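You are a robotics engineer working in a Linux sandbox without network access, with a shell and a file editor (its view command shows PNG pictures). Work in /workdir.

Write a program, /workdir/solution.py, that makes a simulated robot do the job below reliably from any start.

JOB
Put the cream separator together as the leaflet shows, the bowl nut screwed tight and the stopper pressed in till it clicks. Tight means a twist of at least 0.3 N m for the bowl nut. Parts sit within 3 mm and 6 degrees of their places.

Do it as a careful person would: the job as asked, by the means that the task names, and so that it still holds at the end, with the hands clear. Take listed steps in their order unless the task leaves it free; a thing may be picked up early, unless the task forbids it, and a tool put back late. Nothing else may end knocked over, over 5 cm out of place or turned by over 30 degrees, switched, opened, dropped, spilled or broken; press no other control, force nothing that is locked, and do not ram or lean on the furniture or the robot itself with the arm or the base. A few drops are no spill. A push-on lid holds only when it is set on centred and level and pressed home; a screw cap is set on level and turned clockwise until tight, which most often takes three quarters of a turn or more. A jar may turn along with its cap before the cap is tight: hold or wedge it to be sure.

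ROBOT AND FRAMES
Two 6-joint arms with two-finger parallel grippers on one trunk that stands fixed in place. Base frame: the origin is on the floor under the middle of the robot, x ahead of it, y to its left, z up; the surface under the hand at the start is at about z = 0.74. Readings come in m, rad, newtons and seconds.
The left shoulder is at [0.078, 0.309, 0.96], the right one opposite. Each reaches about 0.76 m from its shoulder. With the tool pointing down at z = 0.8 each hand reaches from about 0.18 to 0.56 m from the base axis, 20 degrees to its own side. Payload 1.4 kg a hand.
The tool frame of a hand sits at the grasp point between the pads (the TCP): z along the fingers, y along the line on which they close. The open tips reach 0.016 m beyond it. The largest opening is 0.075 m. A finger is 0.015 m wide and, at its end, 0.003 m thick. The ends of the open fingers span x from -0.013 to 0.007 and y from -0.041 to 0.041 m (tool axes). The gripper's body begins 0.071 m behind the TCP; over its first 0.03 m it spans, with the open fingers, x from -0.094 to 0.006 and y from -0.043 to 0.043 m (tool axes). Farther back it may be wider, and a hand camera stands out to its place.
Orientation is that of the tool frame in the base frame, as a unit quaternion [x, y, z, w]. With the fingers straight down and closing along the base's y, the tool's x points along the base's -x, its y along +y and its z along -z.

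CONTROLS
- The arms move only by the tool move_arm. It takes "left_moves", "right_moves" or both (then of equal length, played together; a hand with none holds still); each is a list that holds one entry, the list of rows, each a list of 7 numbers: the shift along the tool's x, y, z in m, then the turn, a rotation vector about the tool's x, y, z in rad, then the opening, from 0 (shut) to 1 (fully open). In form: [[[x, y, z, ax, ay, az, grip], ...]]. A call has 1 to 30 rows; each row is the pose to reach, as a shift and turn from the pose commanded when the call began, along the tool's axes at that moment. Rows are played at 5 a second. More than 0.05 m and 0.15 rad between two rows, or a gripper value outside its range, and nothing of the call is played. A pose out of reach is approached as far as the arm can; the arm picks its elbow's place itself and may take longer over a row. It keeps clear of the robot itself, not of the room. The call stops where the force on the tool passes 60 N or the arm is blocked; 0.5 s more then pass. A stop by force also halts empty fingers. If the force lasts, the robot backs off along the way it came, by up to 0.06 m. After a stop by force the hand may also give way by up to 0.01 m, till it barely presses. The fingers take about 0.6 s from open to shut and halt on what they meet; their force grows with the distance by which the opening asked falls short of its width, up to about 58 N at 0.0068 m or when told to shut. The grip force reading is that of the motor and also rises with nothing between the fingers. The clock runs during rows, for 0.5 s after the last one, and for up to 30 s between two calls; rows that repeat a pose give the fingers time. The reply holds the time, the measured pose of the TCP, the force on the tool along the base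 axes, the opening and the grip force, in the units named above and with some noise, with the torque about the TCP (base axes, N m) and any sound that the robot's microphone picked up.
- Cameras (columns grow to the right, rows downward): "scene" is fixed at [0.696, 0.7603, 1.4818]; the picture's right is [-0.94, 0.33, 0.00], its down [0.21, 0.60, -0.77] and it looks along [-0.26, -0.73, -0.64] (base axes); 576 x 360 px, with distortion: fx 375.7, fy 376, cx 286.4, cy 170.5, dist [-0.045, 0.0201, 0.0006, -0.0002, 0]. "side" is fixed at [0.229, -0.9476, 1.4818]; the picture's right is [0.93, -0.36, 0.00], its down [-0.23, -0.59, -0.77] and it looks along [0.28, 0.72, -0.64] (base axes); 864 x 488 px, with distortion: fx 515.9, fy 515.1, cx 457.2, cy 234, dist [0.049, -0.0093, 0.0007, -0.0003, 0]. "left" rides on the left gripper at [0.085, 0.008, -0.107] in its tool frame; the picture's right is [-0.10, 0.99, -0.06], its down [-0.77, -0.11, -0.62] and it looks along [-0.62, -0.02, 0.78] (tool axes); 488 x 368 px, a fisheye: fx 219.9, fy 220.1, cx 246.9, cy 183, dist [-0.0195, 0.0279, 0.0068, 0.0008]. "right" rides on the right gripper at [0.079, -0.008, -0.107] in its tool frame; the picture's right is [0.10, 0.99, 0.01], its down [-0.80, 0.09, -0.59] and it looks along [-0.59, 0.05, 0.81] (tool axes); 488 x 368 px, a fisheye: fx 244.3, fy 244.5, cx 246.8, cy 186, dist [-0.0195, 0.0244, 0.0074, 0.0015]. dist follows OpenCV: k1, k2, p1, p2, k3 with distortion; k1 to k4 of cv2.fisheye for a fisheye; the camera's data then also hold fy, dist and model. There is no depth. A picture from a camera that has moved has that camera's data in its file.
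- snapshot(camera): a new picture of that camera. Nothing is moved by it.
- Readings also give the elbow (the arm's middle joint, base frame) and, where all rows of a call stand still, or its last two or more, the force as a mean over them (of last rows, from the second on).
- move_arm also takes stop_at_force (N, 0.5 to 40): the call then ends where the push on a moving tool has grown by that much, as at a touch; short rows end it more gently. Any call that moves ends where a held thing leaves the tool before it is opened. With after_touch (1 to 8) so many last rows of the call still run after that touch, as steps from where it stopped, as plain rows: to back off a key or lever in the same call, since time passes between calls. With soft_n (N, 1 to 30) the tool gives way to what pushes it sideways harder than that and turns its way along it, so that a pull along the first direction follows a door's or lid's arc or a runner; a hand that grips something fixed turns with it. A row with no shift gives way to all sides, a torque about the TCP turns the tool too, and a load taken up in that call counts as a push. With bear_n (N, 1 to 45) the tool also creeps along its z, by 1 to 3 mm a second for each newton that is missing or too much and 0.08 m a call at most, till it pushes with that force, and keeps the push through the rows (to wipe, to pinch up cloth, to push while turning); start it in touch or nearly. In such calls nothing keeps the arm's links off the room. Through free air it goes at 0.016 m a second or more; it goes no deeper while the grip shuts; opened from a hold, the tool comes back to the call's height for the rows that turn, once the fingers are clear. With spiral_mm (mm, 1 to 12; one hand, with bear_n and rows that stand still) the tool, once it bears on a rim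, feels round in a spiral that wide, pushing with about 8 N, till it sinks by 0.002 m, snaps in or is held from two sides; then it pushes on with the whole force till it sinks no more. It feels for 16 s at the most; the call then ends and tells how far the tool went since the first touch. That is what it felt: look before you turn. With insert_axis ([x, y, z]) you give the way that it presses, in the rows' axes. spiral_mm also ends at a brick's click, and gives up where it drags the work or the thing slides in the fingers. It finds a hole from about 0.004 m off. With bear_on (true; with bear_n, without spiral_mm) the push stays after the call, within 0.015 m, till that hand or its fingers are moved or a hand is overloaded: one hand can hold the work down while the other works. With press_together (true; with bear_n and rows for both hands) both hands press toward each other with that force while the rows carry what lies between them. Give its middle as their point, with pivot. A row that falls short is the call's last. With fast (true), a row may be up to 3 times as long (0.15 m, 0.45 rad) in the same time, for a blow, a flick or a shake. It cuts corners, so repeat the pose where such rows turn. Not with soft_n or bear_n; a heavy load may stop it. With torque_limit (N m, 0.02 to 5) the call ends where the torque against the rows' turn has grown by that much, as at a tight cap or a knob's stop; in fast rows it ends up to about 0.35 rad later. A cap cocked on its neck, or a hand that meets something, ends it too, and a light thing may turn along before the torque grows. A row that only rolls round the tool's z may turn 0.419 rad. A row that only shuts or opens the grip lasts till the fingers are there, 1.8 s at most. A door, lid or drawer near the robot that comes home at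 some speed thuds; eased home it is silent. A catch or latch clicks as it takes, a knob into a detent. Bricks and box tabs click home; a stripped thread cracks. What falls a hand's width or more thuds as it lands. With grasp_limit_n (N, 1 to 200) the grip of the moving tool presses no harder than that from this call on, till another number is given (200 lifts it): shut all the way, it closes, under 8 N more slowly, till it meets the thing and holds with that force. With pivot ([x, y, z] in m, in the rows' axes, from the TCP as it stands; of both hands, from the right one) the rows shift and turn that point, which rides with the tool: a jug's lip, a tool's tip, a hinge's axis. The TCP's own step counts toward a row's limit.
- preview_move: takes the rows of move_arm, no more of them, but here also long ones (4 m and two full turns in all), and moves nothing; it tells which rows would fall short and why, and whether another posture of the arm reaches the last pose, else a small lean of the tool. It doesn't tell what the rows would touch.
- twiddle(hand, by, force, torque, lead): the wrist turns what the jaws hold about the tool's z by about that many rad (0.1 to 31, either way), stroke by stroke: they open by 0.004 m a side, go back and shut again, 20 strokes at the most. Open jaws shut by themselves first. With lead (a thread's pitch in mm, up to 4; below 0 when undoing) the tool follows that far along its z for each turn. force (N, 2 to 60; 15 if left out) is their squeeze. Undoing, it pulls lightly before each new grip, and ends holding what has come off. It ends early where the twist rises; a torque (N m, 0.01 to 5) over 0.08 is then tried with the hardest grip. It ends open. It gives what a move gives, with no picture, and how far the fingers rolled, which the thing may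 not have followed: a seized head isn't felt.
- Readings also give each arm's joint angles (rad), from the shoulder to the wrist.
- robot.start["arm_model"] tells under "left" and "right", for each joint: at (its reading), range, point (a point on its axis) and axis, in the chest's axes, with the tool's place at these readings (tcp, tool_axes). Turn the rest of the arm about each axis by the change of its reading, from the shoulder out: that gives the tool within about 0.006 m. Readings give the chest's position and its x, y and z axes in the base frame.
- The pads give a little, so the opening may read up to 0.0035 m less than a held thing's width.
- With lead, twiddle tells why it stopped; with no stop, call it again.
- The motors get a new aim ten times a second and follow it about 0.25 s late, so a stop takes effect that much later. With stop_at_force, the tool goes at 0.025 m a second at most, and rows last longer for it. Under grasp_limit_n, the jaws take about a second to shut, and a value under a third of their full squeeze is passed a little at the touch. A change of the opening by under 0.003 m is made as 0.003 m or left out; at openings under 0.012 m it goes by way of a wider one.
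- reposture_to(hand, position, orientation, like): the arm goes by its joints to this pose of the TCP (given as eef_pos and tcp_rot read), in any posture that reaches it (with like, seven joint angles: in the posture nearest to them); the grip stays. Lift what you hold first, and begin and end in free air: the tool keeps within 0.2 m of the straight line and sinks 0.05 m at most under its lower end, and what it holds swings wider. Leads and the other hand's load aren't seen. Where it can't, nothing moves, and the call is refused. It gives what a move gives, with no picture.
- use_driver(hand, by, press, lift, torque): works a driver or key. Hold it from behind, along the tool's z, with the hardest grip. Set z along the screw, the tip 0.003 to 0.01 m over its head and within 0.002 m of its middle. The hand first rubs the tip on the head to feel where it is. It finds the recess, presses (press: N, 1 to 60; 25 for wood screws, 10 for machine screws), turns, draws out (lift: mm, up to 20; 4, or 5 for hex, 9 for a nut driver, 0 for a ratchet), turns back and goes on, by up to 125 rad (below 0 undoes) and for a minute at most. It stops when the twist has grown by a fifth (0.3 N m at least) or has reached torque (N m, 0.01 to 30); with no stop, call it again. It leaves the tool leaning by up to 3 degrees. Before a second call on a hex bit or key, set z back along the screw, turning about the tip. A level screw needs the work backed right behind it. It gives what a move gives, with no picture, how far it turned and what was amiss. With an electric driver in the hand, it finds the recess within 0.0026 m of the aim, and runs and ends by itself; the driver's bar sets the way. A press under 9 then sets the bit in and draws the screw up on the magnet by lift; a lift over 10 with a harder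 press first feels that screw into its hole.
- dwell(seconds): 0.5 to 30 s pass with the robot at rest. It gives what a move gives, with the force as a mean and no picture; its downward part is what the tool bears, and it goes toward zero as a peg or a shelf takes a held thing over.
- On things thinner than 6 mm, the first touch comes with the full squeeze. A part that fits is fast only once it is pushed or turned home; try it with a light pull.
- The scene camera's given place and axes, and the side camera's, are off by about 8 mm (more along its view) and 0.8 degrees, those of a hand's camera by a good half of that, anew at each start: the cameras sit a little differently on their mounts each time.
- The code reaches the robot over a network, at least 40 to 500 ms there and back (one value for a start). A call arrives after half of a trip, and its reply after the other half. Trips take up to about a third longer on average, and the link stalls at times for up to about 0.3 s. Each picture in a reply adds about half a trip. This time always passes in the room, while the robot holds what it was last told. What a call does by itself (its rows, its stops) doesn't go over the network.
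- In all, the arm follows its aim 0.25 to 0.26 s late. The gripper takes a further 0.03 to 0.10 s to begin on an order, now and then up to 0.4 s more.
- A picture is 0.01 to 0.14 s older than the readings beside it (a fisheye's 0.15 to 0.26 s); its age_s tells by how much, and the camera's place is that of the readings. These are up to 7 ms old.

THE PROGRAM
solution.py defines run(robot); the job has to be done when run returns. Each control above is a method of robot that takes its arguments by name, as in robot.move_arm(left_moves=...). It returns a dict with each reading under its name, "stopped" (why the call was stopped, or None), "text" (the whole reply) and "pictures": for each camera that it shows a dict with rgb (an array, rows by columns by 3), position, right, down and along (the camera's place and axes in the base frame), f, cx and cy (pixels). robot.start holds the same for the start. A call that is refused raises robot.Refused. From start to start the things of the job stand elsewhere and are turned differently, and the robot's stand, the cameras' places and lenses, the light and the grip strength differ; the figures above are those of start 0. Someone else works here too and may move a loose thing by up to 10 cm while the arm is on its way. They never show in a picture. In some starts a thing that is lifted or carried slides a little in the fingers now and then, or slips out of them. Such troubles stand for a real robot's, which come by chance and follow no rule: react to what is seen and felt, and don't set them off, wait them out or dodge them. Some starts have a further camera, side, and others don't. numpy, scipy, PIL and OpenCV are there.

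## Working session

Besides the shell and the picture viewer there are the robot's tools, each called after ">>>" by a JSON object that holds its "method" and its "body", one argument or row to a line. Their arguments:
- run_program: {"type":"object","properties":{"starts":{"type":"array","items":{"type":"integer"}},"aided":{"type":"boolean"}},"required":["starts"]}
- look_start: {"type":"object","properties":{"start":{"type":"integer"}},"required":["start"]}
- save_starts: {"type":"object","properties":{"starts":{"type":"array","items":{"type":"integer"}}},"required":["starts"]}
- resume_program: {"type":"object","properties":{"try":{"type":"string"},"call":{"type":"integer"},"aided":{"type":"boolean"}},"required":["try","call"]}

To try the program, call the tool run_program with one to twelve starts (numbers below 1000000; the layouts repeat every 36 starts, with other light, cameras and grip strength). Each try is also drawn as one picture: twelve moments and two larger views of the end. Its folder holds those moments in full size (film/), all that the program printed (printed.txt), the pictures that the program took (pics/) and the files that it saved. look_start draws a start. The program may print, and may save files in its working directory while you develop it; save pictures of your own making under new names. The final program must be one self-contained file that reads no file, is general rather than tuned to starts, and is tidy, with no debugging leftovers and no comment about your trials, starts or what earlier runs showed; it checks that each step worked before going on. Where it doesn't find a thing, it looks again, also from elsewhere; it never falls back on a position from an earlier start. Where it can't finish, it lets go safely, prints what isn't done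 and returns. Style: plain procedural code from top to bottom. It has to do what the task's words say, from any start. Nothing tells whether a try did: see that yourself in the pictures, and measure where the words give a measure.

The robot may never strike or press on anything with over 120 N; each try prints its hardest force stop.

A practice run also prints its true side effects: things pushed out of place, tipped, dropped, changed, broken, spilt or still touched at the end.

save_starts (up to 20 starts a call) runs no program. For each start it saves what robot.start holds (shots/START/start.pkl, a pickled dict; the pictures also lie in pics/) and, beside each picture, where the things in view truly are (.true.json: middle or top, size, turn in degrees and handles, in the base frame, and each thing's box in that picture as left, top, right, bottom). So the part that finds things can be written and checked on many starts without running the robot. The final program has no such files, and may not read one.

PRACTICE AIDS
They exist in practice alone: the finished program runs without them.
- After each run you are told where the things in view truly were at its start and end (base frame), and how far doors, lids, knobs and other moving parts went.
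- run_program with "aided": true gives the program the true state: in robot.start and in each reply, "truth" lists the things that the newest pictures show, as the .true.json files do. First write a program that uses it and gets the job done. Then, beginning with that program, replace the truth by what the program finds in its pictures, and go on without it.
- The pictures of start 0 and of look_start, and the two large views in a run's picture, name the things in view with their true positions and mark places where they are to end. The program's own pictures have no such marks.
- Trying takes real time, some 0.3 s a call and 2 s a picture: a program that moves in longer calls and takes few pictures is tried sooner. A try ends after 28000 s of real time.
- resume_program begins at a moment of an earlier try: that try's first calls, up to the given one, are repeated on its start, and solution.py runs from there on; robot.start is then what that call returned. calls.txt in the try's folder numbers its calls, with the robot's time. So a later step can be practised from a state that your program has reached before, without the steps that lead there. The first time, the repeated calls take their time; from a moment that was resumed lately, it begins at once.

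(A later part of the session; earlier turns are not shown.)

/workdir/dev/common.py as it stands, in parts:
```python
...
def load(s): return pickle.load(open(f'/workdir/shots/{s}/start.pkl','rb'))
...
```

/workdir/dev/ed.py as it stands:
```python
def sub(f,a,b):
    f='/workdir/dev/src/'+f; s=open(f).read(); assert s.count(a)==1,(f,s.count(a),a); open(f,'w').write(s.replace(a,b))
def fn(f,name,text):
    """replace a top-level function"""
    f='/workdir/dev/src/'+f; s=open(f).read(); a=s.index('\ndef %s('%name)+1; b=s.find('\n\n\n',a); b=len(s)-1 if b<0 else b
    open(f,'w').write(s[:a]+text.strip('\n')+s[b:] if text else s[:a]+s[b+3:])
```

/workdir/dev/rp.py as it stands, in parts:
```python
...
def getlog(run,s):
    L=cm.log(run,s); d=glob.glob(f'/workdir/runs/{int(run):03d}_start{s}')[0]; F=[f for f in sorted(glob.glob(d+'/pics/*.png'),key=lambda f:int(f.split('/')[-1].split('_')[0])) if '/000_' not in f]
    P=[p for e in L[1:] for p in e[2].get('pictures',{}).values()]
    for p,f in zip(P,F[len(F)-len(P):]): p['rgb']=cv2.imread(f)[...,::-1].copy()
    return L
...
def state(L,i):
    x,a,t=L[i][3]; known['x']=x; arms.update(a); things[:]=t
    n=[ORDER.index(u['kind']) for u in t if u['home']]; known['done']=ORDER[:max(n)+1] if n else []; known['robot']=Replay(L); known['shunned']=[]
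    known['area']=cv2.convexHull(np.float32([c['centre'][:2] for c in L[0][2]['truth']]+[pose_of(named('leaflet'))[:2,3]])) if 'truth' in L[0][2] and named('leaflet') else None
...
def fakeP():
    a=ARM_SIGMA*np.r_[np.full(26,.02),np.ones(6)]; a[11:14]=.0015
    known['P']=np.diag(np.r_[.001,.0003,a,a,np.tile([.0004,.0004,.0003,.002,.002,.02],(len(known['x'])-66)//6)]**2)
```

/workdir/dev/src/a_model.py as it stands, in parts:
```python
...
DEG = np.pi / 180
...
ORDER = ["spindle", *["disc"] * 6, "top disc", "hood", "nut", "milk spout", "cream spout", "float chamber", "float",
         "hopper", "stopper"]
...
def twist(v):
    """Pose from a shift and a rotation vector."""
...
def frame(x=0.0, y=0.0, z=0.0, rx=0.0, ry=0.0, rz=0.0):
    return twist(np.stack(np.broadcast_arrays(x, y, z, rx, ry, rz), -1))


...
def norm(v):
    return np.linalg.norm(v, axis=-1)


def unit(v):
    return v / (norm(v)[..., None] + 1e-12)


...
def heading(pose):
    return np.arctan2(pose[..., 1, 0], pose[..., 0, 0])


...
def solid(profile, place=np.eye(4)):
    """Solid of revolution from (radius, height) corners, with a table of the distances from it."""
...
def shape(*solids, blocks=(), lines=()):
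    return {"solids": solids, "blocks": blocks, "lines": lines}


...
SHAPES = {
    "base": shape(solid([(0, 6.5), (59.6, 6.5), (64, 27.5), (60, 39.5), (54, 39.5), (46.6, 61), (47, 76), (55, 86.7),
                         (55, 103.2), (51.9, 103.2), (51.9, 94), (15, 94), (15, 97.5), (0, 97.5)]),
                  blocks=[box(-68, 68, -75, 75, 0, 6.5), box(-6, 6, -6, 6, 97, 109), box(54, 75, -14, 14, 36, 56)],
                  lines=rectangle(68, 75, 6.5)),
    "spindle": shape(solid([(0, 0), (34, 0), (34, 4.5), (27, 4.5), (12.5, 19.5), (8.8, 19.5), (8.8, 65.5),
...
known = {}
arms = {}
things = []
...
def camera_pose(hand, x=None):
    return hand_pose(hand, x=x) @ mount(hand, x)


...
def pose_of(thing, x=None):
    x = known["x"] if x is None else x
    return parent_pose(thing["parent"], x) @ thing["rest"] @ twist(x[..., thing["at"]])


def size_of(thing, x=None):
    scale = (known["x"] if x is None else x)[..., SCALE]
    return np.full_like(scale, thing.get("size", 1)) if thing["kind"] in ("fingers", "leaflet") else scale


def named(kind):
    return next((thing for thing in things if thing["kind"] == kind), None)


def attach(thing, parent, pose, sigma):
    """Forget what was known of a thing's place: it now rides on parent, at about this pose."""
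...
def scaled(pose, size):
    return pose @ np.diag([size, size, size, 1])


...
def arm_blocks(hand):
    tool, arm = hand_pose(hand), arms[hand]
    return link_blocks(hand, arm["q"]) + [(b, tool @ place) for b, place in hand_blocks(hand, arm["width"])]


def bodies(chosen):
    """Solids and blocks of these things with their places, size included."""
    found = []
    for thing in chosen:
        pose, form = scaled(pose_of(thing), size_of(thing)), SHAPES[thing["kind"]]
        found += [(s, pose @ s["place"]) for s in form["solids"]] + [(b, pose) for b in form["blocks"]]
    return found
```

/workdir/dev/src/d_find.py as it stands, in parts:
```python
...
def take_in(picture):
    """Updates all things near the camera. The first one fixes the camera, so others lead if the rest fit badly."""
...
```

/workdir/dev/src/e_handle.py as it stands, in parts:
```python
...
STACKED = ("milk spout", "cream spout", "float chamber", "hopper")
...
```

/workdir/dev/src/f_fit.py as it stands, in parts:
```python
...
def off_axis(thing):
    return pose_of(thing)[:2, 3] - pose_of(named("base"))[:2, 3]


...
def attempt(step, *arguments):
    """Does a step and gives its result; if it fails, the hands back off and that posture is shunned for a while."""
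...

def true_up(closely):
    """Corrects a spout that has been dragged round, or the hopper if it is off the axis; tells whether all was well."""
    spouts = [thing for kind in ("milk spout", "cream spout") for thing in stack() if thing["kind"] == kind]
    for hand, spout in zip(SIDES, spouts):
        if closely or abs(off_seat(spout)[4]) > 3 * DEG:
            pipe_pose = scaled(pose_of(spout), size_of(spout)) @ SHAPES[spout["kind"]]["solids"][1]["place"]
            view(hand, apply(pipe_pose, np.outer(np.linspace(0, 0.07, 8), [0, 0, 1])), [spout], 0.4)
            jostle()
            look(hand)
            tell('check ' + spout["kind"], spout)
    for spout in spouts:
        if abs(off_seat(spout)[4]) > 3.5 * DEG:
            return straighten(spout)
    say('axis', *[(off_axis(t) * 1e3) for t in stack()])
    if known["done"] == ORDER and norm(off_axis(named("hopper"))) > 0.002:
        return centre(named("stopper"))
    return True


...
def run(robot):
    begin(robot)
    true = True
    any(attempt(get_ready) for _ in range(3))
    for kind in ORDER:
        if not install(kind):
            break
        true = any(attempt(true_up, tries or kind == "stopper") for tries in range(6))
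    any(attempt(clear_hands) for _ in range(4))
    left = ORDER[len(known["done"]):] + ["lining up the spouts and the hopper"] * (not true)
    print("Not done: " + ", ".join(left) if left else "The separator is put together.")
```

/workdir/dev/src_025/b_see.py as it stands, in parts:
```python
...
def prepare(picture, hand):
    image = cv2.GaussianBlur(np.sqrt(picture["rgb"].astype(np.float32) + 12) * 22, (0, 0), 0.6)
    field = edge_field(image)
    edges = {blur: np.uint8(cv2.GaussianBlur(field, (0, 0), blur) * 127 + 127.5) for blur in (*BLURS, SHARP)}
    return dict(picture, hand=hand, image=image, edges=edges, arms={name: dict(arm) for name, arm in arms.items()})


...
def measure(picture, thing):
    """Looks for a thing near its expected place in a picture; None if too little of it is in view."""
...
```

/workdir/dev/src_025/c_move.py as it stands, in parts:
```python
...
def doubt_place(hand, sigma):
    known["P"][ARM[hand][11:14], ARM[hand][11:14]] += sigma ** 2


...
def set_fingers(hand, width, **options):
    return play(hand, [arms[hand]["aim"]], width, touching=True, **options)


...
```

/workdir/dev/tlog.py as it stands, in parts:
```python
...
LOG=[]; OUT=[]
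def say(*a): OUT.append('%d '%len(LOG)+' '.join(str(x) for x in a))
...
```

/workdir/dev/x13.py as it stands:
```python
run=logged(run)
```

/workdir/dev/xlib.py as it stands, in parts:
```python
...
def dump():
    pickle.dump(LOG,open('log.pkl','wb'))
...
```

View /workdir/pics/a.png

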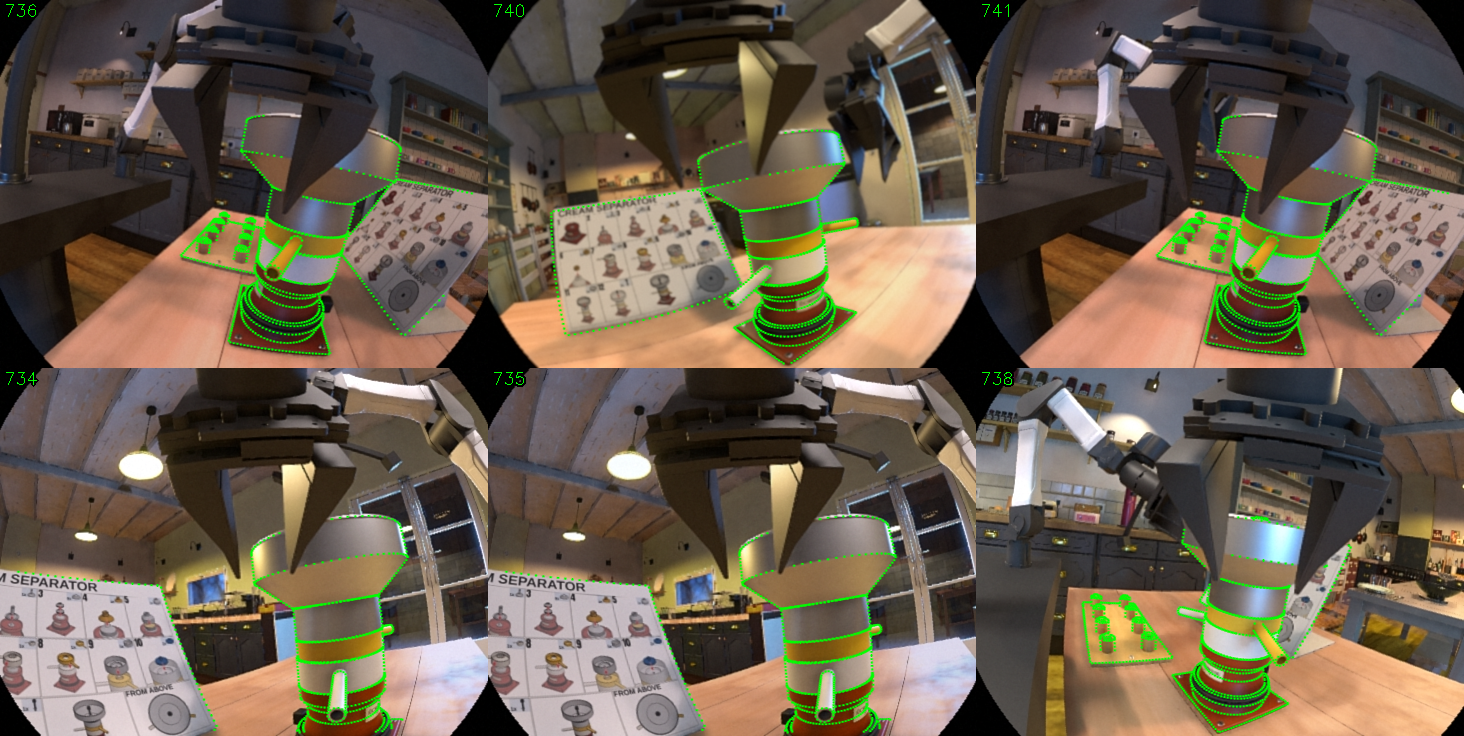

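```bash
cd /workdir/dev; cat > fin2.py <<'E'
# collects the side views of finished stacks with the true offsets
exec(open('rp.py').read())
D=[]
for run in (19,20,21,26):
  for d in sorted(glob.glob('../runs/%03d_start*'%run)):
    s=d.split('start')[1]
    try: L=cm.log(run,s)
    except Exception: continue
    state(L,len(L)-1); k=known['x'][0]
    if len(known['done'])<16: continue
    L=getlog(run,s); out=open(d+'/out.txt').read().split('\n'); h0=[int(l.split()[0]) for l in out if 'HOME stopper' in l][0]
    I=[int(l.split()[0])-1 for l in out if ' check ' in l and int(l.split()[0])>h0]
    cones=[t['centre'][:2] for i,e in enumerate(L) if e[0]=='snapshot' and i>h0-150 for t in e[2]['truth'] if any(w in t['name'] for w in('spindle','nut','cone','hood','brass'))]
    ax=np.mean(cones,0)
    for a,b in zip(I[::2],I[1::2]):
        T={}
        for i in (a,b):
            for t in L[i][2]['truth']:
                for w,kind in (('white','milk spout'),('yellow','cream spout'),('chamber','float chamber'),('hopper','hopper')):
                    if w in t['name']: T[kind]=np.array(t['centre'][:2])-('spout' in t['name'])*.0366*k*np.array([np.cos(t['yaw']*DEG),np.sin(t['yaw']*DEG)])-ax
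        D.append(dict(run=run,s=s,T=T,before=L[a][3],after=L[b+1][3] if b+1<len(L) else L[b][3],pics=[(L[i][1]['camera'],L[i][2]['pictures'][L[i][1]['camera']],L[i][3][1]) for i in (a,b)]))
pickle.dump(D,open('side.pkl','wb')); print(len(D))
E
python fin2.py; cat > fin3.py <<'E'
exec(open('rp.py').read())
np.set_printoptions(precision=1,suppress=True,linewidth=200)
D=pickle.load(open('side.pkl','rb'))
def setup(d,key='after'):
    x,a,t=d[key]; known['x']=x.copy(); arms.update({h:dict(v) for h,v in a.items()}); things[:]=[dict(u) for u in t]; known['done']=ORDER; fakeP()
def err(d): return np.array([off_axis(named(k))-d['T'][k] for k in STACKED])*1e3
if __name__=='__main__':
  E0,E1,AZ=[],[],[]
  for d in D:
    setup(d); E0.append(err(d)); az=[]
    for k in STACKED:
        t=named(k); p=pose_of(t); attach(t,'base',frame(*p[:3,3],rz=heading(p)),[.002,.002,.0008,.0005,.0005,.03])
    for h,p,a in d['pics']:
        arms.update({h:dict(v) for h,v in a.items()}); P=prepare(p,h); doubt_place(h,.001); take_in(P); v=camera_pose(h)[:3,3]-pose_of(named('float chamber'))[:3,3]; az.append(np.arctan2(v[1],v[0])/DEG)
    E1.append(err(d)); AZ.append(az); print(d['run'],d['s'],np.round(az),E0[-1].ravel(),E1[-1].ravel())
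  for E in (E0,E1): E=np.array(E); print('mean',E.mean(0).round(2).tolist(),'sd',E.std(0).round(2).tolist())
E
python fin3.py
```

```text
35
19 101 [ 135. -147.] [-0.2  0.2 -1.3 -0.7 -1.6 -0.6 -1.  -0.3] [ 0.2 -0.  -0.4 -0.8 -1.2 -0.6 -0.5 -0.3]
19 106 [ 135. -125.] [-0.3  0.6 -0.9  1.2 -0.5  0.6 -1.6 -0.1] [ 0.2  0.7 -0.4  1.6 -0.3  1.1 -1.2  0.5]
19 106 [ 134. -133.] [-0.2  1.  -0.8  1.7 -0.6  0.9 -0.3  0.8] [ 0.2  1.4 -0.7  2.4 -0.2  1.3 -0.1  1.2]
19 107 [ 111. -111.] [-1.4 -0.7 -1.1 -0.6 -1.8 -0.1 -1.1 -1.2] [-1.7 -1.1 -1.4 -1.  -1.8  0.1 -1.5 -1.3]
19 107 [ 111. -111.] [-1.5 -1.2 -1.1 -1.1 -0.4 -0.4 -1.6 -1.2] [-1.6 -1.1 -1.1 -1.3 -0.7 -0.5 -1.8 -1.1]
19 4 [ 136. -110.] [-1.1 -0.2 -1.3 -0.4 -0.8 -0.8 -1.3 -1.3] [-0.9 -0.7 -0.7 -0.5 -0.8 -0.4 -0.9 -1.4]
19 4 [ 136. -110.] [-1.1 -0.3 -1.  -0.3 -1.2 -0.5 -0.7 -1.3] [-0.9 -0.5 -0.7 -0.1 -1.  -0.4 -0.5 -1.7]
20 108 [ 117. -147.] [-0.7  0.4 -0.7  1.4 -0.4  0.2 -0.7 -0.2] [-0.3 -0.  -0.1  0.8  0.3  0.7 -0.4 -0.4]
20 108 [ 118. -148.] [-0.5  0.2 -0.2  0.8  0.   0.1 -1.  -0.1] [-0.3 -0.2  0.2  0.4  0.3  0.1 -0.5 -0.2]
20 114 [ 136. -125.] [ 0.1 -1.1  1.1 -0.3  0.1  0.1 -0.2 -0.4] [ 0.2 -1.1  1.7 -0.2  0.3  0.3  0.1 -0.1]
20 114 [ 135. -148.] [ 0.7 -1.   1.5  0.5  0.  -0.1  0.5 -0.5] [ 0.7 -1.   1.3 -0.   0.3 -0.   0.8  0. ]
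20 114 [ 135. -124.] [ 0.6 -1.1  1.1  0.3  0.  -0.3 -0.   0. ] [ 0.7 -1.   1.2  0.5  0.1 -0.1  0.1  0.3]
20 118 [ 111. -147.] [-1.5  1.2 -1.8  1.1 -1.   1.  -1.8  0.9] [-1.5  1.  -1.7  0.3 -0.7  0.8 -1.9  0.8]
21 109 [ 135. -123.] [-0.1 -0.7  1.8 -0.8  1.4 -0.3  1.  -0.5] [-0.1 -1.   2.1 -0.8  1.3 -0.2  1.6 -0.3]
21 110 [ 112. -147.] [-1.2  0.3 -2.1  0.1 -1.6 -0.2 -1.8 -0.3] [-1.2  0.4 -2.4 -0.1 -1.5  0.1 -1.8 -0.3]
21 110 [ 112. -123.] [-1.   0.2 -1.8 -0.2 -1.2 -0.1 -1.8 -0.7] [-0.9  0.2 -1.8 -0.1 -1.2  0.1 -1.6 -0.4]
21 111 [  88. -133.] [-0.7  0.8 -0.4  1.1 -0.1  1.7 -0.5  1.4] [-0.1  1.6  0.2  1.  -0.1  2.5 -0.5  2. ]
21 115 [ 110. -123.] [-0.6 -1.   0.1 -1.5 -0.6  0.1 -1.1 -0.9] [-0.5 -1.  -0.1 -2.2 -0.5  0.  -1.3 -1.7]
21 115 [ 110. -123.] [-0.7 -1.2 -0.  -2.  -0.4 -0.8 -1.1 -0.8] [-0.6 -1.3 -0.  -2.5 -0.4 -1.1 -1.1 -1.2]
21 116 [ 135. -105.] [-0.  -0.1 -0.5  0.8  0.1 -0.  -0.1 -0.1] [ 0.2  0.4 -0.4  0.4  0.6  0.1  0.4  0.2]
21 116 [ 135. -105.] [-0.7 -0.6  0.  -0.4 -0.6  0.4 -0.5 -0.2] [-0.4 -0.7  0.  -0.1 -0.1  0.1 -0.2  0.4]
21 119 [ 137. -102.] [-0.6  0.1  0.4  0.4 -0.2 -0.6 -0.5 -0.9] [-0.3 -0.5  0.7  0.6  0.2 -0.4 -0.1 -1.2]
26 112 [ 138. -105.] [-0.7 -0.3 -1.5 -0.9 -1.1 -2.2 -1.2 -1.7] [-0.5 -0.8 -1.3 -0.5 -1.2 -1.4 -0.9 -1.1]
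26 112 [ 139. -105.] [-0.7 -0.8 -1.3 -0.9 -0.4 -2.2 -0.6 -1.7] [-0.5 -0.9 -1.  -0.8 -0.4 -1.6 -0.2 -0.7]
26 120 [ 112. -108.] [-1.1 -0.6 -0.7 -0.2 -0.8 -1.5 -0.2 -1.1] [-1.5 -1.1 -0.4 -0.4 -0.9 -0.6  0.  -1.4]
26 120 [ 113. -107.] [-1.2 -0.6 -0.3  0.  -0.3 -0.7 -0.8 -0.5] [-1.7 -1.5 -0.4 -0.7  0.9  3.7 -0.3 -1.3]
26 121 [ 135. -148.] [-1.1  0.4 -0.3  0.2 -0.6  0.  -1.   0.3] [-1.1  0.3  0.   0.5 -0.7  0.5 -1.   0.4]
26 122 [ 101. -133.] [-0.5  0.5  0.6 -0.  -0.   0.5 -0.4  0.8] [-0.2  1.4  1.2  1.   0.7  2.4 -0.4  1.6]
26 123 [ 111. -132.] [-0.6  0.6 -0.8 -0.6 -0.6 -0.4 -1.4  0.5] [-0.7  0.6 -0.9 -0.8 -0.8  0.1 -1.5  0.4]
26 123 [ 111. -132.] [-0.6  0.8 -0.9 -0.9 -0.9  0.5 -1.6  0.4] [-0.8  0.6 -1.  -0.7 -1.   0.1 -1.8  0.2]
26 124 [ 113. -101.] [ 0.   0.3 -0.1  0.4  0.5 -0.2 -0.2  0. ] [ 0.2  0.9  0.1  1.1  0.5  0.7 -0.2  0.7]
26 125 [ 136. -103.] [ 0.3 -0.1  0.1 -0.   0.5 -0.4  1.  -0.4] [ 0.8 -0.4  0.4 -0.1  1.  -0.2  1.3 -0. ]
26 126 [ 137. -133.] [ 0.2  1.1 -0.4  0.8 -1.1  0.8 -0.8  0.1] [ 0.5  0.8  0.1  0.4 -0.9  0.9 -0.1  0.5]
26 126 [ 137. -133.] [ 0.1  0.9 -0.1  0.5 -1.7  1.2 -0.2  0.7] [ 0.6  0.9  0.4  0.4 -0.9  1.   0.3  0.5]
26 126 [ 137. -132.] [ 0.1  0.8 -0.1  0.2 -1.   0.9  0.3  1. ] [ 0.7  0.8 -0.1  0.2 -0.4  0.6  0.6  0.8]
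mean [[-0.53, -0.04], [-0.42, -0.01], [-0.54, -0.1], [-0.69, -0.27]] sd [[0.57, 0.72], [0.9, 0.82], [0.68, 0.82], [0.72, 0.77]]
mean [[-0.38, -0.11], [-0.22, -0.07], [-0.32, 0.28], [-0.48, -0.16]] sd [[0.72, 0.89], [0.97, 0.95], [0.74, 1.05], [0.86, 0.93]]
```

```bash
cd /workdir/dev; cat > fin4.py <<'E'
from fin3 import *
R=[]; seen=set()
for d in D[::-1]:
    if (d['run'],d['s']) in seen: continue
    seen.add((d['run'],d['s'])); L=cm.log(d['run'],d['s']); setup(d)
    tr=L[0][2]['truth']; P=np.array([t['centre'][:2] for t in tr if any(w in t['name'] for w in('cone','brass','stopper'))])
    if len(P)!=8: continue
    z=P@[1,1j]; m=np.array([-.083+1j*.07967*(3-k) for k in range(4)]+[1j*.07967*(3-k) for k in range(4)])
    c=np.linalg.lstsq(np.c_[np.ones(8),m],z,rcond=None)[0]
    cones=[t['centre'][:2] for i,e in enumerate(L) if e[0]=='snapshot' and i>len(L)-200 for t in e[2]['truth'] if any(w in t['name'] for w in('spindle','nut','cone','hood','brass'))]
    ax=np.mean(cones,0)@[1,1j]; loc=(ax-c[0])/c[1]; e=err(d).mean(0); sp=np.mean([off_axis(named(k)) for k in('spindle','hood','nut')],0)*1e3
    R.append([loc.real*1e3,loc.imag*1e3,*e,abs(c[1]),*sp]); print(d['s'],np.array(R[-1]),'%.3f %.3f'%(abs(c[1]),known['x'][0]),abs(c[0]+c[1]*m-z).max().round(4))
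R=np.array(R); print(R.mean(0),R.std(0)); np.set_printoptions(precision=2); print(np.corrcoef(R.T))
E
python fin4.py
```

```text
126 [  68.2 -132.8   -0.2    0.7    1.1    0.2    0.1] 1.090 1.086 0.0008
125 [  81.4 -160.8    0.5   -0.2    1.    -0.1    0.1] 0.981 0.981 0.0004
124 [  81.6 -163.2    0.     0.1    1.     0.2    0.1] 0.973 0.967 0.0009
123 [  82.6 -164.5   -1.     0.2    1.     0.1    0.2] 0.968 0.964 0.0006
122 [  81.5 -163.6   -0.1    0.5    1.     0.1    0.3] 0.971 0.967 0.0004
121 [  73.9 -144.1   -0.8    0.2    1.    -0.3   -0. ] 1.042 1.037 0.0006
120 [  84.8 -168.9   -0.6   -0.5    1.     0.1   -0.3] 0.954 0.953 0.0007
112 [  82.5 -165.    -0.7   -1.4    1.    -0.1   -0.2] 0.968 0.965 0.0006
119 [  83.7 -165.6   -0.2   -0.3    1.    -0.    -0.1] 0.964 0.959 0.0007
116 [  85.2 -171.    -0.4   -0.2    0.9    0.2   -0. ] 0.946 0.940 0.0008
115 [  84.2 -169.4   -0.6   -1.2    1.     0.3   -0. ] 0.952 0.950 0.0007
111 [  72.4 -141.4   -0.4    1.2    1.1   -0.     0.1] 1.053 1.051 0.0007
110 [  73.7 -145.8   -1.5   -0.2    1.     0.2   -0.2] 1.039 1.031 0.0006
109 [  88.5 -176.8    1.    -0.6    0.9    0.5    0.2] 0.929 0.924 0.0008
118 [  69.7 -134.8   -1.5    1.     1.1    0.1   -0.1] 1.081 1.080 0.0008
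114 [  81.7 -161.8    0.4   -0.3    1.     0.3    0.2] 0.978 0.971 0.0008
108 [  73.3 -143.3   -0.4    0.2    1.     0.3    0.2] 1.046 1.037 0.0006
4 [  82.2 -164.7   -1.    -0.6    1.    -0.4    0.1] 0.968 0.966 0.0006
107 [  68.5 -134.8   -1.1   -1.     1.1   -0.1   -0.2] 1.083 1.078 0.0007
106 [  73.9 -144.5   -0.5    1.1    1.     0.1    0.2] 1.042 1.036 0.0007
101 [  70.3 -135.9   -1.    -0.3    1.1    0.1    0.1] 1.077 1.070 0.0006
[  78.3 -154.9   -0.5   -0.1    1.     0.1    0. ] [ 6.2 13.9  0.6  0.7  0.1  0.2  0.2]
[[ 1.   -1.    0.51 -0.48 -1.    0.18  0.08]
 [-1.    1.   -0.49  0.5   1.   -0.18 -0.07]
 [ 0.51 -0.49  1.   -0.02 -0.49  0.4   0.5 ]
 [-0.48  0.5  -0.02  1.    0.48  0.09  0.42]
 [-1.    1.   -0.49  0.48  1.   -0.16 -0.08]
 [ 0.18 -0.18  0.4   0.09 -0.16  1.    0.25]
 [ 0.08 -0.07  0.5   0.42 -0.08  0.25  1.  ]]
```

```bash
cd /workdir/dev; cat >> fin4.py <<'E'
k=R[:,4]; Y=R[:,:2]*k[:,None]; A=np.c_[np.ones(len(k)),k]; c=np.linalg.lstsq(A,Y,rcond=None)[0]; r=Y-A@c
print(c); print(np.c_[r,R[:,2:4],k]); print(r.std(0),np.corrcoef(np.c_[r,R[:,2:4]].T))
E
python fin4.py | tail -28
```

```text
 [ 0.08 -0.07  0.5   0.42 -0.08  0.25  1.  ]]
[[ 122.15 -274.66]
 [ -43.6   119.13]]
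[[-0.29  0.08 -0.19  0.74  1.09]
 [ 0.41  0.13  0.46 -0.23  0.98]
 [-0.36  0.08  0.04  0.13  0.97]
 [-0.06  0.18 -1.01  0.17  0.97]
 [-0.75  0.23 -0.07  0.45  0.97]
 [ 0.31  0.35 -0.77  0.22  1.04]
 [ 0.29 -0.01 -0.63 -0.46  0.95]
 [-0.07 -0.36 -0.75 -1.39  0.97]
 [ 0.52  0.35 -0.21 -0.26  0.96]
 [-0.31  0.11 -0.44 -0.2   0.95]
 [-0.47 -0.1  -0.56 -1.21  0.95]
 [ 0.04  0.21 -0.43  1.24  1.05]
 [-0.28 -0.64 -1.46 -0.18  1.04]
 [ 0.55 -0.31  1.01 -0.57  0.93]
 [ 0.35  0.06 -1.53  1.04  1.08]
 [ 0.36 -0.11  0.44 -0.28  0.98]
 [ 0.12  0.17 -0.42  0.24  1.05]
 [-0.38 -0.07 -1.   -0.61  0.97]
 [-0.74 -0.33 -1.14 -0.99  1.08]
 [ 0.3  -0.05 -0.47  1.1   1.04]
 [ 0.47  0.03 -1.04 -0.33  1.08]]
[0.4  0.24] [[ 1.    0.22  0.27  0.18]
 [ 0.22  1.    0.18  0.5 ]
 [ 0.27  0.18  1.   -0.02]
 [ 0.18  0.5  -0.02  1.  ]]
```

```bash
cd /workdir/dev; cat > fin5.py <<'E'
from fin3 import *
SHAPES['collar']=shape(solid([(0,61),(46.6, 61), (47, 76), (55, 86.7),(55, 103.2),(0,103.2)]))
R=[]
for d in D:
    for h,p,a in d['pics']:
        setup(d); arms.update({h:dict(v) for h,v in a.items()}); P=prepare(p,h); doubt_place(h,.001); take_in(P)
        v=unit((camera_pose(h)[:3,3]-pose_of(named('float chamber'))[:3,3])[:2]); n=np.array([-v[1],v[0]]); known['P']*=1e-4; row=[]; B=pose_of(named('base'))
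        for k in ('base','collar',*STACKED):
            t=named('base' if k=='collar' else k); keep=dict(t); t['kind']=k
            known['P'][t['at'],t['at']]=np.array([.0015,.0015,.001,.0005,.0005,.02])**2
            if k=='collar':
                things.append(dict(keep)); sc=screens_for; globals()['screens_for']; 
                import fin3; old=fin3.screens_for; fin3.screens_for=lambda th:bodies(u for u in things if u['kind'] not in('base','collar'))+arm_blocks('left')+arm_blocks('right')
            m=measure(P,t)
            if m: q=(scaled(pose_of(t),size_of(t))@twist(m['change'][:6]))[:2,3]-B[:2,3]-d['T'].get(k,0)
            row.append([q@n,q@v] if m else [np.nan]*2)
            if k=='collar': things.pop(); fin3.screens_for=old
            t['kind']=keep['kind']
        R.append(np.array(row).T*1e3); print(d['s'],h[0],R[-1].ravel())
R=np.array(R); np.set_printoptions(precision=2)
for j in (0,1):
  for ref in (0,1,2): x=R[:,j]-R[:,j,ref:ref+1]; print('lateral depth'.split()[j],ref,np.nanmean(x[::2],0),np.nanmean(x[1::2],0),np.nanstd(x,0))
E
python fin5.py | tail -36
```

```text
116 l [ 0.3  0.8  0.8  0.1  0.1  0.   0.3 -0.8  0.  -0.7  2.1 -0.2]
116 r [-0.2 -0.5 -0.5 -0.3 -0.2 -0.5 -0.8 -0.6  1.3  0.9  1.1  0.3]
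119 l [ 0.3  0.1  0.5 -1.   0.3  0.9  0.8 -0.5  0.7 -0.3  0.6 -1.1]
119 r [-0.2  0.2 -0.5  0.2  0.2 -0.2 -0.7 -0.5  0.6 -1.1  1.3  1.5]
112 l [ 0.7  0.5  1.1  1.3  2.2  1.6  0.2 -1.4  1.3 -0.2  1.7  0.4]
112 r [-0.2  0.1 -0.4 -1.3 -0.7 -0.6 -0.9 -0.8  1.3  0.1  3.8  2.4]
112 l [ 1.   0.8  1.4  1.5  2.1  1.   0.2 -1.7  0.7 -0.2  0.9  0.4]
112 r [-0.1  0.1 -0.4 -1.2  0.2 -0.1 -0.8 -0.8  1.4  0.   3.1  2.2]
120 l [ 0.2  1.   2.5  0.3  1.2  0.5  0.3 -1.3  1.6 -0.8  1.2 -1.7]
120 r [-0.1  0.6 -0.7 -0.5 -0.5  0.1 -0.1 -0.7  0.9  0.8  2.2  1.2]
120 l [-0.   0.8  2.5  0.2 -2.9  0.3  0.5 -1.1  1.4 -0.6  3.7 -1.4]
120 r [-0.1  0.4 -0.7 -0.3 -0.1 -0.6 -0.1 -0.7  0.8  0.1  2.1  0.6]
121 l [ 0.2  0.4  0.3 -0.3  0.   0.5 -0.  -0.8  2.2 -0.2  2.8  0.5]
121 r [ 0.1 -0.7 -0.8 -0.6 -0.1 -0.8 -0.2 -0.4  1.6  0.4  0.9  0.5]
122 l [ 0.2  1.   0.6 -0.9 -0.9  0.4 -0.8 -0.8  2.  -1.   3.   0.9]
122 r [ 0.3  0.8 -0.4  0.5 -0.4 -0.8  1.9 -0.2  1.3 -0.9  0.4 -0.8]
123 l [-0.1 -0.1  0.3  1.4  0.8  1.2 -0.9 -1.5  3.3 -0.6  2.4  0.7]
123 r [-0.3  0.5 -0.7  0.2 -0.1 -1.4  0.6 -0.2  1.3  0.5  0.5  0.1]
123 l [-0.2  0.2  0.3  1.3  0.8  1.5 -0.7 -1.6  3.2 -0.7  2.5  0.2]
123 r [-0.3  0.4 -0.8  0.  -0.3 -1.6  0.2 -0.1  1.2  0.4  0.7  0.4]
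124 l [ 0.3  0.7 -0.6 -0.3 -0.6  0.6 -0.9 -0.6  0.7  0.3  1.1  1. ]
124 r [-0.1 -0.4 -0.  -0.2  0.6 -0.2 -0.5 -0.3  0.7  1.   0.7 -0.3]
125 l [ 0.3  0.4 -0.2 -0.1 -0.3 -0.7  0.2 -1.   0.4  0.1  0.5 -1.2]
125 r [-0.3 -0.2  0.6  0.2  0.8  1.  -0.7 -1.   0.5 -0.6  1.4  0.1]
126 l [ 0.4  0.6 -1.2 -0.2  0.1 -0.1  0.8 -1.9  1.8  0.5  2.1 -0.3]
126 r [-0.1  0.6 -0.2 -0.5 -1.3 -0.7  0.4 -0.6 -0.   0.5  0.2 -0.1]
126 l [ 0.4  0.4 -1.2 -0.4  0.1 -0.3  0.8 -1.4  1.9  0.4  2.3 -0.3]
126 r [-0.4  0.4 -0.3 -0.3 -1.6 -1.   0.5 -0.7  0.  -0.1  0.8 -1.6]
126 l [ 0.4  0.7 -1.2  0.1 -0.  -1.   0.6 -1.5  1.2  0.4  1.9  0.2]
126 r [-0.4  0.3 -0.2 -0.1 -0.7 -0.9  0.1 -0.5 -0.  -0.4  0.3 -1.3]
lateral 0 [0.   0.27 0.25 0.12 0.09 0.48] [ 0.    0.4  -0.16 -0.08 -0.09 -0.39] [0.   0.5  0.86 0.92 0.79 0.93]
lateral 1 [-0.27  0.   -0.03 -0.15 -0.18  0.18] [-0.4   0.   -0.56 -0.48 -0.48 -0.79] [0.5  0.   0.87 0.99 0.98 1.  ]
lateral 2 [-0.25  0.03  0.   -0.12 -0.16  0.21] [ 0.16  0.56  0.    0.08  0.07 -0.23] [0.86 0.87 0.   0.85 0.94 0.75]
depth 0 [ 0.   -1.08  1.14 -0.26  1.76 -0.16] [ 0.   -0.5   1.22  0.18  1.21  0.58] [0.   0.79 1.33 1.34 1.4  1.5 ]
depth 1 [1.08 0.   2.22 0.82 2.85 0.9 ] [0.5  0.   1.72 0.68 1.71 1.08] [0.79 0.   1.14 1.16 1.24 1.09]
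depth 2 [-1.14 -2.22  0.   -1.4   0.62 -1.36] [-1.22 -1.72  0.   -1.04 -0.01 -0.64] [1.33 1.14 0.   1.23 1.08 1.12]
```

```bash
cd /workdir/dev; cat > hs.py <<'E'
import glob,re,sys,numpy as np
for run in map(int,sys.argv[1:]):
  for d in sorted(glob.glob('../runs/%03d_start*'%run)):
    try: out=open(d+'/out.txt').read().split('\n')
    except Exception: continue
    o=[]; kind=''; prev=0
    for l in out:
        if ' choose ' in l: kind=l.split()[2]; prev=0
        m=re.match(r'(\d+)  hold (\S+) \[(.*?)\]',l)
        if m:
            v=np.array(m[3].split(),float); w=v-prev; prev=v
            if np.linalg.norm(w[:3])>5.5 or np.linalg.norm(w[3:])>110: o.append('%s@%s %.0fmm %.0fdeg'%(kind,m[1],np.linalg.norm(w[:3]),np.linalg.norm(w[3:])*.0573))
        if 'LOST' in l or 'SLID' in l or 'slipped' in l: o.append(l[:40])
    print(d[8:],o)
E
python hs.py 17 18 19 20 21 26 | cut -c1-260
```

```text
017_start0 []
017_start3 []
017_start4 []
017_start5 []
018_start100 ['disc@238 1mm 6deg']
018_start101 []
018_start102 []
018_start103 ['float@626 10mm 1deg']
018_start104 []
018_start105 []
018_start24 ['float@822 7mm 2deg']
018_start4 []
019_start101 []
019_start106 []
019_start107 []
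019_start4 []
020_start108 ['disc@240 4mm 7deg']
020_start109 ['disc@199 52mm 1deg', 'disc@251 2mm 7deg', 'disc@256 46mm 10deg', 'disc@262 69mm 46deg']
020_start114 ['spindle@65 29mm 1deg', '65 SLID']
020_start118 []
020_start119 []
021_start109 ['disc@159 12mm 2deg', 'disc@166 27mm 19deg', 'disc@172 15mm 18deg']
021_start110 []
021_start111 []
021_start112 []
021_start113 []
021_start115 []
021_start116 ['disc@204 13mm 1deg', 'disc@218 9mm 0deg', 'disc@235 6mm 1deg', 'disc@288 15mm 12deg']
021_start119 ['spindle@79 16mm 1deg']
026_start112 []
026_start120 []
026_start121 []
026_start122 []
026_start123 []
026_start124 []
026_start125 []
026_start126 []
```

```bash
cd /workdir/dev; python - <<'E'
from ed import *
sub('f_fit.py','''def true_up(closely):
    """Corrects a spout that has been dragged round, or the hopper if it is off the axis; tells whether all was well."""
''','''def true_up(tries):
    """Corrects a spout that has been dragged round, or the hopper if it is off the axis; tells whether all was well."""
    complete = known["done"] == ORDER
''')
sub('f_fit.py','if closely or abs(','if tries or complete or abs(')
sub('f_fit.py','''if known["done"] == ORDER and norm(off_axis(named("hopper"))) > 0.002:''','''if complete and norm(off_axis(named("hopper"))) > (0.0015 if tries < 2 else 0.0022):''')
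sub('f_fit.py','''attempt(true_up, tries or kind == "stopper")''','''attempt(true_up, tries)''')
E
cat > x15.py <<'E'
_check=check_hold; PLAN=[]
def check_hold(thing):
    if not PLAN:
        rng=np.random.default_rng(int(1e3*sum(LOG[0][2]['truth'][0]['centre'])+1e3*LOG[0][2]['truth'][-1]['centre'][0])); K=list(dict.fromkeys(ORDER))
        PLAN.extend([None,'disc']+[K[i] for i in rng.permutation(len(K))[:4]]); say('PLAN',PLAN)
    if thing['kind'] in PLAN:
        PLAN.remove(thing['kind']); h=thing['parent']; say('INJECT LOST',thing['kind'])
        set_fingers(h,arms[h]['width']+.007); set_fingers(h,0)
    return _check(thing)
E
bash build.sh tlog.py x15.py x13.py
```

```text
2113 /workdir/solution.py
```

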